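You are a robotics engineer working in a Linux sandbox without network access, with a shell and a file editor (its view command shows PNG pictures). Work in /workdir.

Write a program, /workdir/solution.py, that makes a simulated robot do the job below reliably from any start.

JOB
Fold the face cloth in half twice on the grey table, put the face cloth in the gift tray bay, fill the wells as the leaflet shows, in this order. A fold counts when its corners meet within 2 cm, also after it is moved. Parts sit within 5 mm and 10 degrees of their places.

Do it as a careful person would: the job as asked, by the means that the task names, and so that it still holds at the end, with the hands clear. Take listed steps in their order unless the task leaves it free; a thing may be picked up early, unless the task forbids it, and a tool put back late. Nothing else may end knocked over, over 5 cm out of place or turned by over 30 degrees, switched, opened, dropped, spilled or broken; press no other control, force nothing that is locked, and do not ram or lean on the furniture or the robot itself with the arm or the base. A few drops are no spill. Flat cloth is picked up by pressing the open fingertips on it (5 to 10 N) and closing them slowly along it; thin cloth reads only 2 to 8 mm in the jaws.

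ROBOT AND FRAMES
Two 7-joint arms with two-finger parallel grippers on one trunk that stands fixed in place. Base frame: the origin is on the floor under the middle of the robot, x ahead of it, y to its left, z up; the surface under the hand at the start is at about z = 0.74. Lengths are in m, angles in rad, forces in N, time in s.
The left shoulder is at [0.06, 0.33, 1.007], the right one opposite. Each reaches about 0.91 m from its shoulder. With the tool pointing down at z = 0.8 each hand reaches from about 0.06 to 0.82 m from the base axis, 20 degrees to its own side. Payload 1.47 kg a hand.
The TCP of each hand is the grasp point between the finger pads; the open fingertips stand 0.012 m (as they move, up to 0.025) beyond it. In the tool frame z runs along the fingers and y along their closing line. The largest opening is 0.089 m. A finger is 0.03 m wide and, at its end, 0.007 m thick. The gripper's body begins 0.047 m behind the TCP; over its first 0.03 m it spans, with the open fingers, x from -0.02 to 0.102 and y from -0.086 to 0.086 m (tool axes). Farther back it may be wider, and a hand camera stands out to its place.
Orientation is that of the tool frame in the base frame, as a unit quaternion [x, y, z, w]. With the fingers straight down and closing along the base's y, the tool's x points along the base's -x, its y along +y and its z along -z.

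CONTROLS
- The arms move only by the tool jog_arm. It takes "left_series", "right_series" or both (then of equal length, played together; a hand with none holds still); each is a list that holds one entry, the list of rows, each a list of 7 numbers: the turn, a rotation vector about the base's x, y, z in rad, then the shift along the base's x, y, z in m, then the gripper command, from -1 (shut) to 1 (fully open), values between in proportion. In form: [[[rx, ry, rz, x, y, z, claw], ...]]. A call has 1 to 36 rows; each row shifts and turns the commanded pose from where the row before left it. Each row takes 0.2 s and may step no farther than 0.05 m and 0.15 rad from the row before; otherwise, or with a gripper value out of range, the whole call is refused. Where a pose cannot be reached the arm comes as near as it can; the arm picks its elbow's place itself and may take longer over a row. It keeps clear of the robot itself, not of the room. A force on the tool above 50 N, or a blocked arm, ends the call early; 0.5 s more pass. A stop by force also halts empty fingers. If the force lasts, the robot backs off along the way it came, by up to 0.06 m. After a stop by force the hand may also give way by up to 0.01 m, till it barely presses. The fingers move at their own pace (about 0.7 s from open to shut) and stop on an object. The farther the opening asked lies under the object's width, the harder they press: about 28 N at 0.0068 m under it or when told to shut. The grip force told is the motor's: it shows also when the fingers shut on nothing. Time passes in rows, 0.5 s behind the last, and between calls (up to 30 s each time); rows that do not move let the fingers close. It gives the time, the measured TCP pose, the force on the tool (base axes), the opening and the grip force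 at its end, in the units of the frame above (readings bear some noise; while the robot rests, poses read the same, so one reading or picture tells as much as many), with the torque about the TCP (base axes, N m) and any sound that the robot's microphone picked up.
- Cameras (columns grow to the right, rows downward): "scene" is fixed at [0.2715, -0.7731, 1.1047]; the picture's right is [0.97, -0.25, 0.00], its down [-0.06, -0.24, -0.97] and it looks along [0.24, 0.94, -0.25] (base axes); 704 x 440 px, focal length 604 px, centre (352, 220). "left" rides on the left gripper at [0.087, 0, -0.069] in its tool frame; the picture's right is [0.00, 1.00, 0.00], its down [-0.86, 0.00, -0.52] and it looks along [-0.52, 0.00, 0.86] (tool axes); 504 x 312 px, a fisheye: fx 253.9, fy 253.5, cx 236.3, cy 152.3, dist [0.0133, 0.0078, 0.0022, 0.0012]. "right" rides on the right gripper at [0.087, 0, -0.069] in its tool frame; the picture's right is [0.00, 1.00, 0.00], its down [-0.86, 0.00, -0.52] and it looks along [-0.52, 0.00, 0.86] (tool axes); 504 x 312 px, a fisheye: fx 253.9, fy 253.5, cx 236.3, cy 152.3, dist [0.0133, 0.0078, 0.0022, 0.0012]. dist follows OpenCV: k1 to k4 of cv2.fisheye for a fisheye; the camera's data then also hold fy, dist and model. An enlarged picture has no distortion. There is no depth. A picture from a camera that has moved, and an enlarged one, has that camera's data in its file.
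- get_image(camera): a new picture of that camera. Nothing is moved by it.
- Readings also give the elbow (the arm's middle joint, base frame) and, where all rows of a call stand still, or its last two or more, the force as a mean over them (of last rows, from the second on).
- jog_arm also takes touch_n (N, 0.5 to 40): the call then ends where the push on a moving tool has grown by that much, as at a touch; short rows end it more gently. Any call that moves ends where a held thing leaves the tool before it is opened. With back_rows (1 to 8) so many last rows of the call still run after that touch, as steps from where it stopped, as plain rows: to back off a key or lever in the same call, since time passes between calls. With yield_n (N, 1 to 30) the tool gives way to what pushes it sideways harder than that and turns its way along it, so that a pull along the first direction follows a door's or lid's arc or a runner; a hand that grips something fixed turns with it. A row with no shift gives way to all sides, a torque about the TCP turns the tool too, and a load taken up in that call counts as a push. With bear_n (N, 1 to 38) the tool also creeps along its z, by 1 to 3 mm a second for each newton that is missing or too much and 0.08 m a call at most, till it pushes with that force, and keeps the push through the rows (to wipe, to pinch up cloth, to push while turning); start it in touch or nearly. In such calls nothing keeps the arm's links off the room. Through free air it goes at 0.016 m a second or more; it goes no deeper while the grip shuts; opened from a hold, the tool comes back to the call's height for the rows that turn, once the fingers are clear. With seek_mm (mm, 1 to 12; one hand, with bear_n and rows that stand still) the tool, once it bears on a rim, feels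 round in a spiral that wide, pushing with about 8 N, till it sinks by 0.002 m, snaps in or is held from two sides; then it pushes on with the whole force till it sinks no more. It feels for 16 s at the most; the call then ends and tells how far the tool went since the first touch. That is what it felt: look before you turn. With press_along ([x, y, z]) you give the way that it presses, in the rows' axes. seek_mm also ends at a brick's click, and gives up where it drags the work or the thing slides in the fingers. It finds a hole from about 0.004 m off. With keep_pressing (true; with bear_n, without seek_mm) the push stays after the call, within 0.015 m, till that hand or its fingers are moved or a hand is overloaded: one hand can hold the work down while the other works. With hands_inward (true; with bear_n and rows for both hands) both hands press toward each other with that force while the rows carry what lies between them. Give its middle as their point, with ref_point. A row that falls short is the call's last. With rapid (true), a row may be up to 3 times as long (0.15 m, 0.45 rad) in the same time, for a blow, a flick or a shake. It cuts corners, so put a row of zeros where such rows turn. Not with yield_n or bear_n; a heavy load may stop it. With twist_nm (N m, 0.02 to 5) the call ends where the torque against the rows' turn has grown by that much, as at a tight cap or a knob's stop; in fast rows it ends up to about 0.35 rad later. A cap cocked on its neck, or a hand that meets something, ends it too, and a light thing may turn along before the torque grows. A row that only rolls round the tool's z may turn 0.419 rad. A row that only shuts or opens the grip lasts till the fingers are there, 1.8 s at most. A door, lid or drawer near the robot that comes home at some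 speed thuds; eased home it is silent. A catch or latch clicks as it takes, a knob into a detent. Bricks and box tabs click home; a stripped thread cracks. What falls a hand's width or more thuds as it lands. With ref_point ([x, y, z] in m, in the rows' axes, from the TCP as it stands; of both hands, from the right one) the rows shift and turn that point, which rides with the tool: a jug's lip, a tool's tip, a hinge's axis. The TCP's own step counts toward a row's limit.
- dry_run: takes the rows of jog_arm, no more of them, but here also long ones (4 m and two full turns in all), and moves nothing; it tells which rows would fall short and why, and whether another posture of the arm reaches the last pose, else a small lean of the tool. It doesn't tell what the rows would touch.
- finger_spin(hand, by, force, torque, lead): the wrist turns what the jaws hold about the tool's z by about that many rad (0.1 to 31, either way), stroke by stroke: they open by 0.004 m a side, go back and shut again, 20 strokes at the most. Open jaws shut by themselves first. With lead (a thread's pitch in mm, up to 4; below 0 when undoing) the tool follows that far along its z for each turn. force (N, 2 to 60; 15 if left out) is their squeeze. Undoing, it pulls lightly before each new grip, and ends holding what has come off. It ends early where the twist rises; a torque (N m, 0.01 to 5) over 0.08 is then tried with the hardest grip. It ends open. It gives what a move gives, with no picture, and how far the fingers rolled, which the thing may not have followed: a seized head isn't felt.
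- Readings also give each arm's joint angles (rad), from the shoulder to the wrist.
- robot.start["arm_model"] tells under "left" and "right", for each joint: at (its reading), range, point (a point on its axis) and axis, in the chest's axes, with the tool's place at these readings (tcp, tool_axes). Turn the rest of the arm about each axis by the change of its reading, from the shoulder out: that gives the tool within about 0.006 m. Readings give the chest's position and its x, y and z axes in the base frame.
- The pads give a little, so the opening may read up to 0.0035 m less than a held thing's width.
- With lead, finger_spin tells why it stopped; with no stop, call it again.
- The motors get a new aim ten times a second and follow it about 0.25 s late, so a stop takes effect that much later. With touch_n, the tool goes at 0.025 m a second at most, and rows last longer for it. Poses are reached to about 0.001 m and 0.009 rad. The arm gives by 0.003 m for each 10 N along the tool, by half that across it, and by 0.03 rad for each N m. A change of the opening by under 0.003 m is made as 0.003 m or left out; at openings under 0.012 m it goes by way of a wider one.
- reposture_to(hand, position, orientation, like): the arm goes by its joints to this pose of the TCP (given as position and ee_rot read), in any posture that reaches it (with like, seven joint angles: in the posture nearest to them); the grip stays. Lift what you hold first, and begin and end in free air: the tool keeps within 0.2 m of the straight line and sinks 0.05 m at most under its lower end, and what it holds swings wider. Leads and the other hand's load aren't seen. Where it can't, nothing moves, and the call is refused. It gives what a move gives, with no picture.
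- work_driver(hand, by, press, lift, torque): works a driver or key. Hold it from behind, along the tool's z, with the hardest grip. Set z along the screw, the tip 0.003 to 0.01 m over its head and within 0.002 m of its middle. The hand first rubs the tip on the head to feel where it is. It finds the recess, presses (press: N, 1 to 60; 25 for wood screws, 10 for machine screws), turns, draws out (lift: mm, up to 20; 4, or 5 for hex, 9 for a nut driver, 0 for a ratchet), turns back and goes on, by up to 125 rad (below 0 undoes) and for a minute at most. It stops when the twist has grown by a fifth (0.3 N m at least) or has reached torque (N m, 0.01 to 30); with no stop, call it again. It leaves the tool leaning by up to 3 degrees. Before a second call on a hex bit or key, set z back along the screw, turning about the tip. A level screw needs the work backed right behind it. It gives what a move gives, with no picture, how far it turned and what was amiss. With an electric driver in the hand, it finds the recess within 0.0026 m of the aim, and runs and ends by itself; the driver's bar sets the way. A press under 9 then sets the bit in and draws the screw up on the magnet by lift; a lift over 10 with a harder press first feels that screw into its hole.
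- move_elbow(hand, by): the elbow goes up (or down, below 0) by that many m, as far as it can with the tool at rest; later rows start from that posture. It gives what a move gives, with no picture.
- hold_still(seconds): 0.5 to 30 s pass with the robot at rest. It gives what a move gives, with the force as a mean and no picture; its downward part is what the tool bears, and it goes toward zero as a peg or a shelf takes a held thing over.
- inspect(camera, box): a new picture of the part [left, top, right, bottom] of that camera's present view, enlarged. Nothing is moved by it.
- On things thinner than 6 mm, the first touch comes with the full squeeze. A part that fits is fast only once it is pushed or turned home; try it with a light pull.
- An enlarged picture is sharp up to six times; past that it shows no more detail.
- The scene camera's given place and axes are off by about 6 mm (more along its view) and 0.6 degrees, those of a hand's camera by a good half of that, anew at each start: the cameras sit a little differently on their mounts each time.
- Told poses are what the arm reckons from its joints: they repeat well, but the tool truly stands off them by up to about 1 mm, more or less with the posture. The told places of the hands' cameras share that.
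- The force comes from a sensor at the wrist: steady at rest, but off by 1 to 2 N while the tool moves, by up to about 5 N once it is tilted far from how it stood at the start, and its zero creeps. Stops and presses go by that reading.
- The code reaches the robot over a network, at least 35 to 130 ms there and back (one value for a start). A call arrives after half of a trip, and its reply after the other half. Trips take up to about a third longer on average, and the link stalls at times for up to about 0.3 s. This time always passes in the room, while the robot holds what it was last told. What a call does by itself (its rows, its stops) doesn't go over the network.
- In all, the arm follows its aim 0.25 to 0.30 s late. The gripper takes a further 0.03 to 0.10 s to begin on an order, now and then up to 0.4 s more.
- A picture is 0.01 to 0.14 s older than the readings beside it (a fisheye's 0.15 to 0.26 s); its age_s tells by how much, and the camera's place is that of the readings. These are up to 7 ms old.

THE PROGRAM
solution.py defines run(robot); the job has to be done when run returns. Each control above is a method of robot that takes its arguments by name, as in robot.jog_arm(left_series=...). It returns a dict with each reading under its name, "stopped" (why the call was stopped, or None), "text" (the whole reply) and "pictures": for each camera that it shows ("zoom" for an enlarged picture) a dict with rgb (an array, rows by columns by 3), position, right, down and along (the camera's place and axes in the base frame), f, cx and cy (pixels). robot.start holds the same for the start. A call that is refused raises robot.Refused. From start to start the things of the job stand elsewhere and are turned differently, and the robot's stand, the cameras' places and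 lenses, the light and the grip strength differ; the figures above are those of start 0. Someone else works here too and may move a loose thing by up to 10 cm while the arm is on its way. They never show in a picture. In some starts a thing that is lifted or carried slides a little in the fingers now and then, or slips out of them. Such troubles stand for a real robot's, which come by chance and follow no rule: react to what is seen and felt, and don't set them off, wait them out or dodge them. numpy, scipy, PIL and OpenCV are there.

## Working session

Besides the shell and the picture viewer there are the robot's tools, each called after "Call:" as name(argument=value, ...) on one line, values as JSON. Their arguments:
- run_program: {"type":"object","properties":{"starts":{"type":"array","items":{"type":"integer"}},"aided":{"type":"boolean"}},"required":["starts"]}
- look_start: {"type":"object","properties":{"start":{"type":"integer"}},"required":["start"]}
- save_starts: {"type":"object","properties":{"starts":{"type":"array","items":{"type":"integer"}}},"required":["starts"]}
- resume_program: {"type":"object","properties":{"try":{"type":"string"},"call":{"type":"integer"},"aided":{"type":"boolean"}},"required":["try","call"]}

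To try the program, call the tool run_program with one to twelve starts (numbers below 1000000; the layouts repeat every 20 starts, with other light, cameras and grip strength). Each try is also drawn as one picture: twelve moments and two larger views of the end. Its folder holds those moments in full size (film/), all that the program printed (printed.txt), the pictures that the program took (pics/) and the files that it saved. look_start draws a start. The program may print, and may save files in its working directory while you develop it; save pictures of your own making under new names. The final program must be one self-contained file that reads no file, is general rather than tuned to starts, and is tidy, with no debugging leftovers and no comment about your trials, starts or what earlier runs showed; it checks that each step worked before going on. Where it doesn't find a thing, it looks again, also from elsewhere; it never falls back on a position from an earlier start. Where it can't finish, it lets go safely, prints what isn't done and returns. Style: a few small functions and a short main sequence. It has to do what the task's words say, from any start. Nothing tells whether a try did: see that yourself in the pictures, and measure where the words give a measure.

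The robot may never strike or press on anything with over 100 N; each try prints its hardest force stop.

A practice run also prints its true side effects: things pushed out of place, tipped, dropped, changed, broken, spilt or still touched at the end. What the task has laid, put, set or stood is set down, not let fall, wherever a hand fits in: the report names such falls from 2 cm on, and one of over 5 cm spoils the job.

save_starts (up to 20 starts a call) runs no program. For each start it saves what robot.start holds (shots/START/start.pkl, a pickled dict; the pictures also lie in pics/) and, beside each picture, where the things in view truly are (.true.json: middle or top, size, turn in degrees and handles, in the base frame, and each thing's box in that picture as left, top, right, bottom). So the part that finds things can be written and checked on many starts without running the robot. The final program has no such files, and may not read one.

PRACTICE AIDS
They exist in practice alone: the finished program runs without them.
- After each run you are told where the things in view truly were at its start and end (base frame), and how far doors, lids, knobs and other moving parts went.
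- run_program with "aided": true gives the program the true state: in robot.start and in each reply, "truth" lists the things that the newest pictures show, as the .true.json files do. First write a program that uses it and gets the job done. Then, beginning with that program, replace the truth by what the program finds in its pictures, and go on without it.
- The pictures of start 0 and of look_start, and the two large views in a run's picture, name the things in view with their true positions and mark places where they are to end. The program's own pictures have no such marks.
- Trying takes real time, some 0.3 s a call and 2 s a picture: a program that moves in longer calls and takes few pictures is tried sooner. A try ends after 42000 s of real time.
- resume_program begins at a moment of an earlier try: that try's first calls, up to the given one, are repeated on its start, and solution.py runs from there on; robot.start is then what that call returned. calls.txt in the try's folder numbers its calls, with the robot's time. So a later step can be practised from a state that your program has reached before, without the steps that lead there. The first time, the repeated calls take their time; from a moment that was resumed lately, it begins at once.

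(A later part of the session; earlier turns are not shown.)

```bash
cd /workdir; cat src/e_parts.py src/e_stray.py
```

```text
# ---------------------------------------------------------------- moving the parts

def finger_points(turn, opening):
    """Points on the fingers, from the middle of their tips."""
    return [[x, side * (opening / 2 + out * (0.007 + 0.45 * up)), -up]
            for x in (-0.015, 0, 0.015) for side in (-1, 1) for out in (0, 1) for up in np.arange(0, 0.07, 0.015)] @ turn.T


def grip_height(shape, turn):
    """How high above its foot the fingertips take a part: by its top, and so that they will clear the foam."""
    return max(shape.height - 0.0135, FOAM - FLOOR + 0.0025 + 0.015 * turn[2, 0])


def load_points(shape, turn):
    """Points on the fingers and on the rim of their part as low as it can slide in them, from the middle of its foot."""
    tips = grip_height(shape, turn)
    return np.r_[tips * UP + finger_points(turn, shape.width), rims(shape.width / 2, 0)[:12] + (tips - shape.height) * UP]


def best_facing(scene, part, lean, opening):
    """The facing that reaches a part and leaves the fingers most room beside the other things; square to a soap's lobes."""
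    def merit(facing):
        turn, shape = tool(facing, lean), SHAPES[part.kind]
        room = scene.room(at_height(part.at, TABLE + grip_height(shape, turn)) + finger_points(turn, opening))
        reached = in_reach("right", tips_at(part.at, TABLE + shape.height + 0.01, turn), turn)
        askew = 0 if part.lobe is None else abs((facing - part.lobe + 15) % 30 - 15)
        return reached + min(room, 0.012) - 3e-5 * abs(facing) - 2e-4 * askew
    return max(range(-70, 121, 5), key=merit)


def lobe_heading(picture, at):
    edge = border(picture, at, TABLE + SOAP.height, SOAP.width / 2 - 0.7 * MM)
    return None if edge is None else heading(np.clip(edge - np.median(edge), -0.7 * MM, 0.7 * MM) @ toward(12 * RAYS)) / 12


def sight_part(scene, part, facing):
    """A part as it stands exactly, seen from straight above; None if it is not there."""
    shape = SHAPES[part.kind]
    top = TABLE + shape.height
    picture = scene.arms.look("right", at_height(part.at, top), facing, CLOSE, 0.06)
    xy = grid(part.at, 0.045)
    if shape is SOAP:
        seen = peaks(roundness([picture], xy, top, shape.top), xy, 0.3)
    else:
        seen = [p.at for p in find_parts([picture], xy, 0.3) if p.kind == part.kind]
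    for at in seen:
        if dist(at, part.at) < 0.012:
            exact = circle(picture, at, top - 0.012 * (shape is VIAL), shape.width / 2 - 0.7 * MM * (shape is SOAP))
            at = at if exact is None else exact
            return Part(part.kind, at, lobe_heading(picture, at) if shape is SOAP else None)
    return None


def holds(arms, shape):
    return 0.55 * shape.width < arms.width("right") < shape.width + 0.004


def pick(scene, part, lean):
    """Takes a part with the right hand. Gives the place of its foot in the tool frame, or None."""
    arms, shape = scene.arms, SHAPES[part.kind]
    opening = arms.asked["right"] = shape.width + 0.014
    scene.parts = [p for p in scene.parts if p is not part]
    part = sight_part(scene, part, best_facing(scene, part, lean, opening))
    if part is None:
        return None
    at, facing = part.at, best_facing(scene, part, lean, opening)
    turn = tool(facing, lean)
    tips = at_height(at + 0.006 * turn[2, 0] * toward(facing), TABLE + grip_height(shape, turn))
    grasp = tips - turn[:, 2] * tip_length(shape.width)
    above = Via(at_height(grasp[:2], TABLE + 0.125), turn)
    arms.travel(right=above)
    arms.move({"right": [Via(grasp + 0.024 * UP), Via()]})
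    if not arms.move({"right": [Via(grasp, turn)]}, touch_n=4):
        arms.move({"right": [Via(grasp, turn, 0.0), Via()]})
        if holds(arms, shape):
            tcp, turn = arms.pose("right")
            return (at_height(at, TABLE) - tcp) @ turn * [1, 0, 1]
    arms.move({"right": [Via(opening=opening), above]})
    scene.lost = at
    return None


def foot_at(foot, xy, z, turn):
    return Via(at_height(xy, z) - turn @ foot, turn)


def foot_place(arms, foot):
    tcp, turn = arms.pose("right")
    return tcp + turn @ foot


def low_route(scene, points, start, end):
    """The lowest way for a load past all else, off the cloth and the brink; `points` are on the load and the fingers, a set for each step."""
    share = np.linspace(0, 1, len(points))[:, None]
    routes = []
    for bend in np.arange(-0.1, 0.11, 0.02):
        for skew in (0.6, 1, 1.7):
            line = start + share * (end - start) + bend * np.sin(np.pi * share ** skew) * toward(heading(end - start) + 90)
            tops = [np.where(beside < 0.008, top, TABLE) for beside, top in scene.obstacles(line[:, None] + points[..., :2])]
            z = maximum_filter1d((np.max(tops, 0) - points[..., 2]).max(1), 3) + 0.003
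            risky = (line[1:-1, 0] < scene.edge + 0.05) | (scene.off_cloth(line[1:-1]) < 0.015)
            cost = dist(line[1:], line[:-1]) @ (z[1:] - TABLE + 0.02) + 0.0015 * risky.sum()
            routes.append((cost, np.c_[line, z]))
    return min(routes, key=lambda route: route[0])[1]


def follow(scene, shape, foot, way):
    """Moves the held part along a way. Tells whether it is still held; if not, notes where it was lost."""
    arms, end = scene.arms, way[-1]
    stopped = arms.move({"right": [*way, Via()]}, step=0.03)
    if not stopped and not arms.arrived("right", end):
        arms.travel(right=Via(end.tcp + 0.08 * UP, end.turn))
        stopped = arms.move({"right": [end, Via()]}, step=0.03)
    if stopped or not holds(arms, shape):
        scene.lost = foot_place(arms, foot)[:2]
        return False
    return True


def turns_to(arms, turn, count):
    return [tool(*angles) for angles in np.linspace(facing_and_lean(arms.pose("right")[1]), facing_and_lean(turn), count)]


def carry(scene, shape, foot, xy, turn):
    """Brings the held part low over xy, where a slip does least harm. Tells whether it is still held."""
    start = foot_place(scene.arms, foot)[:2]
    turns = turns_to(scene.arms, turn, 5 + int(dist(start, xy) / 0.022))
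    route = low_route(scene, np.array([load_points(shape, t) for t in turns]), start, xy)
    return follow(scene, shape, foot, [foot_at(foot, place[:2], place[2], t) for place, t in zip([route[0], *route], [turns[0], *turns])])


def let_go(arms, shape):
    tcp, _ = arms.pose("right")
    arms.move({"right": [Via(opening=shape.width + 0.007), Via(), Via(at_height(tcp[:2], TABLE + 0.12))]})


def free_spot(scene, kind, near, lean, zone=None):
    """A roomy place for a part, out of a zone and not far from `near`; and the facing with which to set it down there."""
    xy = grid((scene.edge + 0.1, scene.tray[1] + 0.17), (0.065, 0.26))[::4, ::4].reshape(-1, 2)
    room = np.min([beside for beside, _ in scene.obstacles(xy)], 0)
    usable = (dist(xy, SHOULDER["right"][:2]) < 0.68 + 0.004 * lean) & (zone is None or zone(xy, SHAPES[kind]) > 0.006)
    spot = xy[(usable + np.minimum(room, 0.045) - 0.03 * dist(xy, near)).argmax()]
    return spot, best_facing(scene, Part(kind, spot), lean, SHAPES[kind].width + 0.007)


def set_down(scene, kind, foot, zone=None):
    """Stands the held part on a free spot of the table. Tells whether it got there."""
    arms, shape = scene.arms, SHAPES[kind]
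    lean = facing_and_lean(arms.pose("right")[1])[1]
    xy, facing = free_spot(scene, kind, foot_place(arms, foot)[:2], lean, zone)
    arrived = carry(scene, shape, foot, xy, tool(facing, lean))
    if arrived:
        arms.move({"right": [foot_at(foot, xy, TABLE - 0.006, tool(facing, lean))]}, touch_n=3)
        scene.parts.append(Part(kind, xy))
    let_go(arms, shape)
    return arrived


def in_way(scene, zone):
    """The parts within a zone. A zone is a function that tells how far out of it a shape stands at some places."""
    return [part for part in scene.parts if zone(part.at, SHAPES[part.kind]) < 0]


def clear_away(scene, zone):
    """Moves the parts out of a zone. Tells whether all went well."""
    for part in sorted(in_way(scene, zone), key=lambda part: part.at[1]):
        foot = pick(scene, part, max(10, least_lean("right", part.at, TABLE + 0.03, outward("right", part.at))))
        if foot is None or not set_down(scene, part.kind, foot, zone):
            return False
    return True


def sight_well(scene, well, facing):
    """Where an empty well lies exactly, after bringing the tray's place up to date; None if it is not seen there."""
    picture = scene.arms.look("right", at_height(on_tray(scene.tray, well.at), FOAM), facing, CLOSE, 0.13)
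    tray = find_tray(picture, scene.tray, 0.025, scene.filled)
    if tray is None:
        return None
    scene.tray = tray
    return circle(picture, on_tray(tray, well.at), *well_circle(well, False))


def lower(arms, foot, xy, turn):
    """Lowers the held part over a place on the tray till it rests. Gives the height of its foot."""
    over = foot_at(foot, xy, FOAM + 0.016, turn)
    arms.move({"right": [Via(at_height(arms.pose("right")[0][:2], over.tcp[2])), over, Via()]}, step=0.02)
    tcp, turn = arms.pose("right")
    over = tcp + at_height(xy - foot_place(arms, foot)[:2], -0.002)
    arms.move({"right": [Via(over, turn), Via(over - (FOAM + 0.016 - FLOOR) * UP)]}, touch_n=3)
    if foot_place(arms, foot)[2] > FLOOR + 0.004:
        arms.move({"right": [Via()] * 4}, bear_n=5, press_along=[0, 0, -1])
    return foot_place(arms, foot)[2]


def insert(arms, shape, foot, xy, turn):
    """Tries the held part on a well's middle and round it, till it sinks below where it meets the rim. Tells whether it is in."""
    rim = FOAM
    for shift in (0, *0.003 * toward(np.array([0, 180, 60, 240, 120, 300])), 0):
        height = lower(arms, foot, xy + shift, turn)
        rim = max(rim, height)
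        if height < rim - 0.007 or not holds(arms, shape):
            return holds(arms, shape)
    return False


def fill(scene, well):
    """One attempt to bring a part into its well. Tells whether it is in."""
    arms, facing = scene.arms, (scene.tray[2] + 90) % 180 - 90
    parts = [p for p in scene.parts if p.kind == well.kind]
    xy = sight_well(scene, well, facing) if parts else None
    if xy is None:
        return False
    part = min(parts, key=lambda p: dist(p.at, xy))
    lean = max(least_lean("right", xy, FLOOR + 0.03, facing),
               least_lean("right", part.at, TABLE + 0.03, outward("right", part.at)))
    foot = pick(scene, part, lean)
    if foot is None:
        return False
    scene.lost = xy
    arrived = carry(scene, well.shape, foot, xy, tool(facing, lean))
    inside = arrived and insert(arms, well.shape, foot, xy, tool(facing, lean))
    if arrived and not inside and holds(arms, well.shape):
        set_down(scene, well.kind, foot)
    else:
        let_go(arms, well.shape)
    scene.filled += [well] * inside
    return inside


# ---------------------------------------------------------------- seeing a part that fell

Stray = namedtuple("Stray", "kind middle axis")  # the axis runs from the foot to the top


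def kind_map(picture, kind, known):
    """Per pixel: the colour's logarithm, and whether it is that of such a part's body and of its cap; nan on known parts."""
    hue, saturation, brightness = cv2.split(cv2.cvtColor(np.nan_to_num(picture["rgb"]), cv2.COLOR_RGB2HSV))
    table = np.percentile(brightness[saturation < 0.2], 65)
    body = cap = (saturation < 0.2) & (brightness > min(1.2 * table, (table + 230) / 2))
    if kind == "vial":
        body, cap = 0.7 * body + (is_brown(hue, saturation, brightness) & (saturation > 0.6)), brightness < 0.55 * table
    elif kind != "balm":
        body = cap = is_soap(kind, hue, saturation)
    layers = np.dstack([np.log(picture["rgb"] + 10), body, cap]).astype(np.float32)
    layers[np.isnan(picture["rgb"][..., 0])] = np.nan
    bodies = [at_height(at, (TABLE + top) / 2) + rims(radius + 2 * MM, top - TABLE) for at, radius, top in known]
    return without(dict(picture, rgb=layers), bodies)


def read(picture, points):
    """What a picture holds at points in space; nan outside it."""
    uv, (rows, columns) = np.rint(pixels(picture, points)).astype(int), picture["rgb"].shape[:2]
    inside = (uv >= 0).all(-1) & (uv < [columns, rows]).all(-1)
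    return np.where(inside[..., None], picture["rgb"][uv[..., 1] % rows, uv[..., 0] % columns], np.nan)


def likeness(maps, shape, middles, axes, slack):
    """For many poses of a part, how well (up to 1) its outline and colours agree with the pictures."""
    levels = np.r_[np.tile(np.linspace(0.05, 0.95, 8), 2), np.zeros(5), np.ones(5)][:, None]
    arc = np.radians([30, 60, 90, 120, 150])
    around = np.r_[np.zeros(8), np.full(8, np.pi), -arc, arc][:, None]
    radii, scores = np.where(levels < 0.76, shape.width / 2, shape.top), []
    for picture in maps:
        sight = middles - picture["position"]
        side = unit(np.cross(axes, sight))
        outer = np.cross(side, axes) * -np.sign((axes * sight).sum(-1, keepdims=True))
        spokes = np.cos(around) * side[:, None] + np.sin(around) * outer[:, None]
        core, inner, beyond = (read(picture, middles[:, None] + (levels - 0.5) * (shape.height + 2 * grown) * axes[:, None]
                                    + (radii + grown) * spokes) for grown in (-6 * MM, -slack, slack))
        colour = np.where(levels[:, 0] < 0.76, core[..., 3], core[..., 4]) * (1 - 0.7 * beyond[..., 3])
        edge = dist(inner[..., :3], beyond[..., :3])
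        scores.append(np.nan_to_num(colour * (edge + 0.05) / (edge + 0.3), nan=0.2).mean(1))
    return np.mean(scores, 0)


def half_height(shape, axes):
    """How far a part reaches below its middle."""
    return abs(axes[..., 2]) * shape.height / 2 + dist(axes[..., :2], 0) * shape.width / 2


def fit_stray(pictures, kind, xy, known):
    """The pose of a part that lies anyhow at one of some places, off the `known` parts; and how well it fits."""
    shape, maps, chance = SHAPES[kind], [kind_map(picture, kind, known) for picture in pictures], np.random.default_rng(0)
    middles = np.vstack([at_height(xy, TABLE + z) for z in np.arange(0.009, 0.07, 0.005)])
    shown = np.array([read(picture, middles)[:, 3] for picture in maps])
    middles = middles[((shown > 0).sum(0) >= 2) & ~(shown == 0).any(0)]
    if not len(middles):
        return None, 0
    middles, axes = chance.choice(middles, 3000), chance.normal(size=(3000, 3))
    for spread in np.geomspace(0.5, 0.02, 14):
        axes = unit(axes)
        middles[:, 2] = np.maximum(middles[:, 2], TABLE + half_height(shape, axes))
        scores = likeness(maps, shape, middles, axes, (1 + 5 * spread) * MM)
        best = np.argsort(-scores)[:100]
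        stray = Stray(kind, middles[best[0]], axes[best[0]])
        middles, axes = (np.tile(kept[best], (12, 1)) + np.r_[np.zeros((100, 3)), chance.normal(0, size * spread, (1100, 3))]
                         for kept, size in ((middles, 0.014), (axes, 0.8)))
        axes[-200:] *= -1
    return stray, scores.max()


def sight_stray(scene, kind, spot):
    """A part near a spot that is not among the known ones, and how well it shows. It may stand on the foam or the cloth."""
    pictures, shape, known = scene.all_round(spot), SHAPES[kind], scene.standing()
    for ground in [TABLE + 0.022] if shape is SOAP else [TABLE, FOAM]:
        for part in find_parts(pictures, grid(spot, 0.11), ground=ground):
            new = all(dist(part.at, at) > 0.012 for at, _, _ in known)
            if part.kind == kind and new and (shape is not SOAP or scene.off_cloth(part.at) < 0.01):
                return Stray(kind, at_height(part.at, ground + shape.height / 2), UP), 1
    xy = grid(spot, 0.1)[::3, ::3].reshape(-1, 2)
    return fit_stray(pictures, kind, xy[xy[:, 0] < scene.tray[0] + 0.125], known)


def find_stray(scene, kind, near):
    """Looks for a part that is astray round a place, then further and further from it. None if there is none."""
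    scene.arms.asked["right"] = OPEN
    spots = [np.array([x, scene.tray[1] + y]) for x in scene.edge + np.array([0.08, 0.22, 0.36]) for y in np.arange(-0.16, 0.5, 0.16)]
    for spot in [near, *sorted(spots, key=lambda spot: dist(spot, near))]:
        stray, score = sight_stray(scene, kind, spot)
        if score > 0.35 and dist(stray.middle[:2], spot) > 0.06:
            stray, score = sight_stray(scene, kind, stray.middle[:2])
        if score > (0.53 if SHAPES[kind] is SOAP else 0.45):
            return stray
    return None


def shows_boss(picture, xy):
    """Whether the soap at a place shows the raised middle of its top side."""
    return roundness([picture], grid(xy, 0.03), TABLE + SOAP.height, 0.0075)[26:35, 26:35].max() > 0.25


def cap_side(picture, middle, axis):
    """1 if a lying balm's cap lies toward `axis`, else -1: the cap's edge shows as a thin dark line."""
    strip = grid((0, 0), (0.024, 0.005))
    light = colours(picture, middle[:2] + strip[..., :1] * axis[:2] + strip[..., 1:] * toward(heading(axis) + 90), TABLE + BALM.width)
    line = np.median(cv2.morphologyEx(light.mean(2), cv2.MORPH_BLACKHAT, np.ones((5, 1))), 1)
    return 1 if line[-12:-3].max() > line[3:12].max() else -1


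def settled(scene, stray):
    """The exact pose of a part that stands or lies on the bare table; None if it leans or rests on something."""
    shape = SHAPES[stray.kind]
    axis = UP * np.sign(stray.axis[2]) if abs(stray.axis[2]) > 0.7 else unit(stray.axis * [1, 1, 0])
    middle = at_height(stray.middle[:2], TABLE + half_height(shape, axis))
    if off_tray(scene.tray, middle[:2]) < shape.width / 2 or axis @ stray.axis < 0.85 or stray.middle[2] > middle[2] + 0.01:
        return None
    picture = scene.arms.look("right", middle + half_height(shape, axis) * UP, 20, 0.17, 0.05)
    if shape is SOAP and axis[2]:
        if circle(picture, middle[:2], TABLE + shape.height, shape.width / 2 - 0.7 * MM) is None:
            return None
        axis = UP if shows_boss(picture, middle[:2]) else -UP
    elif shape is BALM:
        axis = UP if axis[2] else axis * cap_side(picture, middle, axis)
    return Stray(stray.kind, middle, axis)


# ---------------------------------------------------------------- putting a fallen part right

TURNING_LEANS = np.linspace(-30, 60, 7)


def turning_points(facing):
    """The low points that hand, camera and part sweep in tipping the part over, from its place on the table."""
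    body = [[x, y, -back] for x in np.arange(-0.03, 0.12, 0.028) for y in np.arange(-0.07, 0.08, 0.02)
            for back in np.arange(0.07, 0.18, 0.025) if x < 0.04 or abs(y) < 0.04]
    turns = [tool(facing, lean) for lean in TURNING_LEANS]
    part = [rims(0.012, length, tool(facing)[:, 0]) for length in (0, 0.04, 0.08)]
    points = np.vstack([np.r_[finger_points(turn, 0.055), body @ turn.T] for turn in turns] + part)
    return points[points[:, 2] < 0.07] + 0.012 * UP


def turning_reach(xy, facing):
    turns = [tool(facing, lean) for lean in TURNING_LEANS[[0, -1]]]
    return all(in_reach("right", tips_at(xy, TABLE, turn), turn, 0.02) for turn in turns)


def turning_facing(scene, stray):
    """A facing with which a part can be tipped over where it lies, or None."""
    xy = stray.middle[:2]
    facings = (90, 75, 105) if stray.axis[2] else [heading(stray.axis) % 180]
    return next((facing for facing in facings if abs(facing - 90) < 40 and xy[0] > scene.edge + 0.04 and turning_reach(xy, facing)
                 and scene.room(at_height(xy, TABLE) + turning_points(facing)) > 0.004), None)


def turning_place(scene):
    """The place for tipping a part over with the fewest others in the way, and the zone that has to be clear for it."""
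    points = turning_points(90)
    swept = {shape.height: KDTree(points[points[:, 2] < shape.height + 0.01, :2]) for shape in SHAPES.values()}

    def zone(place):
        return lambda xy, shape: swept[shape.height].query(xy - place)[0] - shape.width / 2 - 0.012

    places = grid((scene.edge + 0.085, scene.tray[1] + 0.05), (0.025, 0.12))[::12, ::12].reshape(-1, 2)
    place = min(places, key=lambda at: len(in_way(scene, zone(at))) + 9 * (not turning_reach(at, 90)) - at[0])
    return place, zone(place)


def reach_down(arms, shape, tips, turn):
    """Brings the open fingers round a part with their tips at a point, or as low as they get."""
    opening, grasp = shape.width + 0.018, tips - turn[:, 2] * tip_length(shape.width)
    arms.travel(right=Via(at_height(grasp[:2], TABLE + 0.14), turn, opening))
    arms.move({"right": [Via(at_height(grasp[:2], max(grasp[2] + 0.04, TABLE + 0.1)), turn), Via()]})
    if arms.move({"right": [Via(grasp, turn)]}, touch_n=3):
        arms.move({"right": [Via(arms.pose("right")[0] + (MM + tip_length(shape.width) - tip_length(opening)) * UP)]})


def grip(arms, shape, middle):
    """Closes the fingers on a part. Gives its middle in the tool frame, or None."""
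    arms.move({"right": [Via(opening=0.0), Via()]})
    tcp, turn = arms.pose("right")
    return (middle - tcp) @ turn * [1, 0, 1] if holds(arms, shape) else None


def best_hold(scene, stray, chance):
    """The place of the fingertips and the turn that take a part across its axis with much room; not always the same."""
    shape, upright = SHAPES[stray.kind], abs(stray.axis[2]) > 0.75
    depth = 0.003 if shape is SOAP else 0.0 if upright else shape.width / 2 + 0.003

    def hold(facing, shift):
        turn = tool(facing, min(least_lean("right", stray.middle[:2], TABLE + 0.03, facing), 30))
        turn = within_reach("right", Via(tips_at(stray.middle[:2], TABLE + 0.02, turn), turn), stray.middle).turn
        tips = stray.middle + shift * stray.axis + 0.015 * turn[2, 0] * at_height(toward(facing), 1)
        room = scene.room(tips + finger_points(turn, shape.width + 0.018))
        merit = min(room, 0.006) - 0.1 * abs(shift) - 0.02 * turn[2, 2] - 2e-5 * abs(facing - 40) + 0.002 * chance.random()
        return merit, tips - depth * UP, turn

    facings = range(-70, 121, 10) if upright else [f for f in heading(stray.axis) + np.arange(-360, 361, 180) if -70 < f < 130]
    shifts = (0,) if upright or shape is SOAP else (-0.02, -0.01, 0, 0.01 * (shape is BALM))
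    return max((hold(facing, shift) for facing in facings for shift in shifts), key=lambda way: way[0])[1:]


def move_aside(scene, stray, chance, place=None):
    """Takes a part as it lies and lays it on the turning place, or else on a free spot. Gives where it is let go."""
    arms, shape = scene.arms, SHAPES[stray.kind]
    tips, turn = best_hold(scene, stray, chance)
    facing, lean = facing_and_lean(turn)
    if shape is not SOAP:
        slope = np.degrees(np.arctan2(stray.axis[2], stray.axis[:2] @ toward(facing)))
        lean = np.clip(lean - ((slope + 45) % 90 - 45), -20, 50)
    xy, facing = free_spot(scene, stray.kind, stray.middle[:2], lean) if place is None else (place, 90)
    reach_down(arms, shape, tips, turn)
    middle = grip(arms, shape, stray.middle)
    if middle is not None:
        turns = turns_to(arms, tool(facing, lean), 8 + int(dist(xy, stray.middle[:2]) / 0.022))
        load = np.r_[finger_points(turn, shape.width) + tips - stray.middle, rims(shape.width / 2, shape.height, stray.axis)] @ turn
        route = low_route(scene, np.array([load @ t.T for t in turns]), stray.middle[:2], xy)
        way = [foot_at(middle, at[:2], at[2] + 0.012, t) for at, t in zip(route, turns)]
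        if follow(scene, shape, middle, [Via(arms.pose("right")[0] + 0.02 * UP)] + way):
            arms.move({"right": [foot_at(middle, xy, TABLE, turns[-1])]}, touch_n=3)
    let_go(arms, shape)
    return stray.middle[:2] if middle is None else foot_place(arms, middle)[:2]


def tip_over(scene, stray, facing):
    """Stands a part up by quarter turns about the closing line. Between two of them it rests within the loose fingers."""
    arms, shape, xy = scene.arms, SHAPES[stray.kind], stray.middle[:2]
    way = 1 if stray.axis[2] or stray.axis[:2] @ toward(facing) > 0 else -1
    turns, ahead = [tool(facing, lean) for lean in TURNING_LEANS[::way]], way * at_height(toward(facing), 0)
    heights = [half_height(shape, axis) for axis in ((-UP, ahead, UP) if stray.axis[2] else (ahead, UP))]
    for stroke, (before, after) in enumerate(zip(heights, heights[1:])):
        below, behind = np.minimum(np.array([before, after]) - 0.002 - 0.015 * abs(np.array(turns)[[0, -1], 2, 0]), 0.01)
        tips = at_height(xy, TABLE + before - below) - behind * ahead
        if stroke == 0:
            reach_down(arms, shape, tips, turns[0])
        else:
            back = [Via(tips_at(tips[:2], TABLE + 0.003, turn, shape.width), turn) for turn in turns[::-1]]
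            arms.move({"right": [Via(opening=shape.width + 0.008), Via(), *back, Via()]})
        middle = grip(arms, shape, at_height(xy, TABLE + before))
        if middle is None:
            break
        arc = [foot_at(middle, xy, TABLE + 0.007 + before * np.cos(angle) + after * np.sin(angle), turn)
               for angle, turn in zip(np.linspace(0, np.pi / 2, len(turns)), turns)]
        if not follow(scene, shape, middle, arc):
            break
        arms.move({"right": [Via(arc[-1].tcp - 0.012 * UP, arc[-1].turn)]}, touch_n=2)
    let_go(arms, shape)


def stand_up(scene, kind, near):
    """Finds a part that is astray and takes the step that is due, till it stands upright on the table."""
    chance = np.random.default_rng(int(scene.arms.now["time"]))
    for _ in range(8):
        stray = find_stray(scene, kind, near)
        if stray is None:
            return
        near, level = stray.middle[:2], settled(scene, stray)
        facing, (place, zone) = level and turning_facing(scene, level), turning_place(scene)
        if level and level.axis[2] > 0:
            return scene.parts.append(Part(kind, level.middle[:2]))
        if facing:
            tip_over(scene, level, facing)
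        elif not level and abs(stray.axis[2]) > 0.75:
            near = move_aside(scene, stray, chance)
        elif not in_way(scene, zone):
            near = move_aside(scene, level or stray, chance, place)
        else:
            scene.fallen = [stray]
            cleared, scene.fallen = clear_away(scene, zone), []
            if not cleared:
                return


def tidy_up(scene):
    """Looks at everything afresh, and at soaps in new places closely. Parts astray are found and stood on the table."""
    known = scene.parts
    scene.note_tray()
    scene.note_wells()
    scene.note_parts(scene.overview())
    for part in scene.parts:
        if SHAPES[part.kind] is SOAP and all(part.kind != old.kind or dist(part.at, old.at) > 0.012 for old in known):
            level = settled(scene, Stray(part.kind, at_height(part.at, TABLE), UP))
            if level is None or level.axis[2] < 0:
                scene.parts, scene.lost = [p for p in scene.parts if p is not part], part.at
    for kind in scene.missing():
        stand_up(scene, kind, scene.front if scene.lost is None else scene.lost)
```

```bash
cd /workdir; cp prog.py solution.py; python -c "import solution"; grep -n "open(\|truth\|import dev" solution.py
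```

```text
(no output)
```

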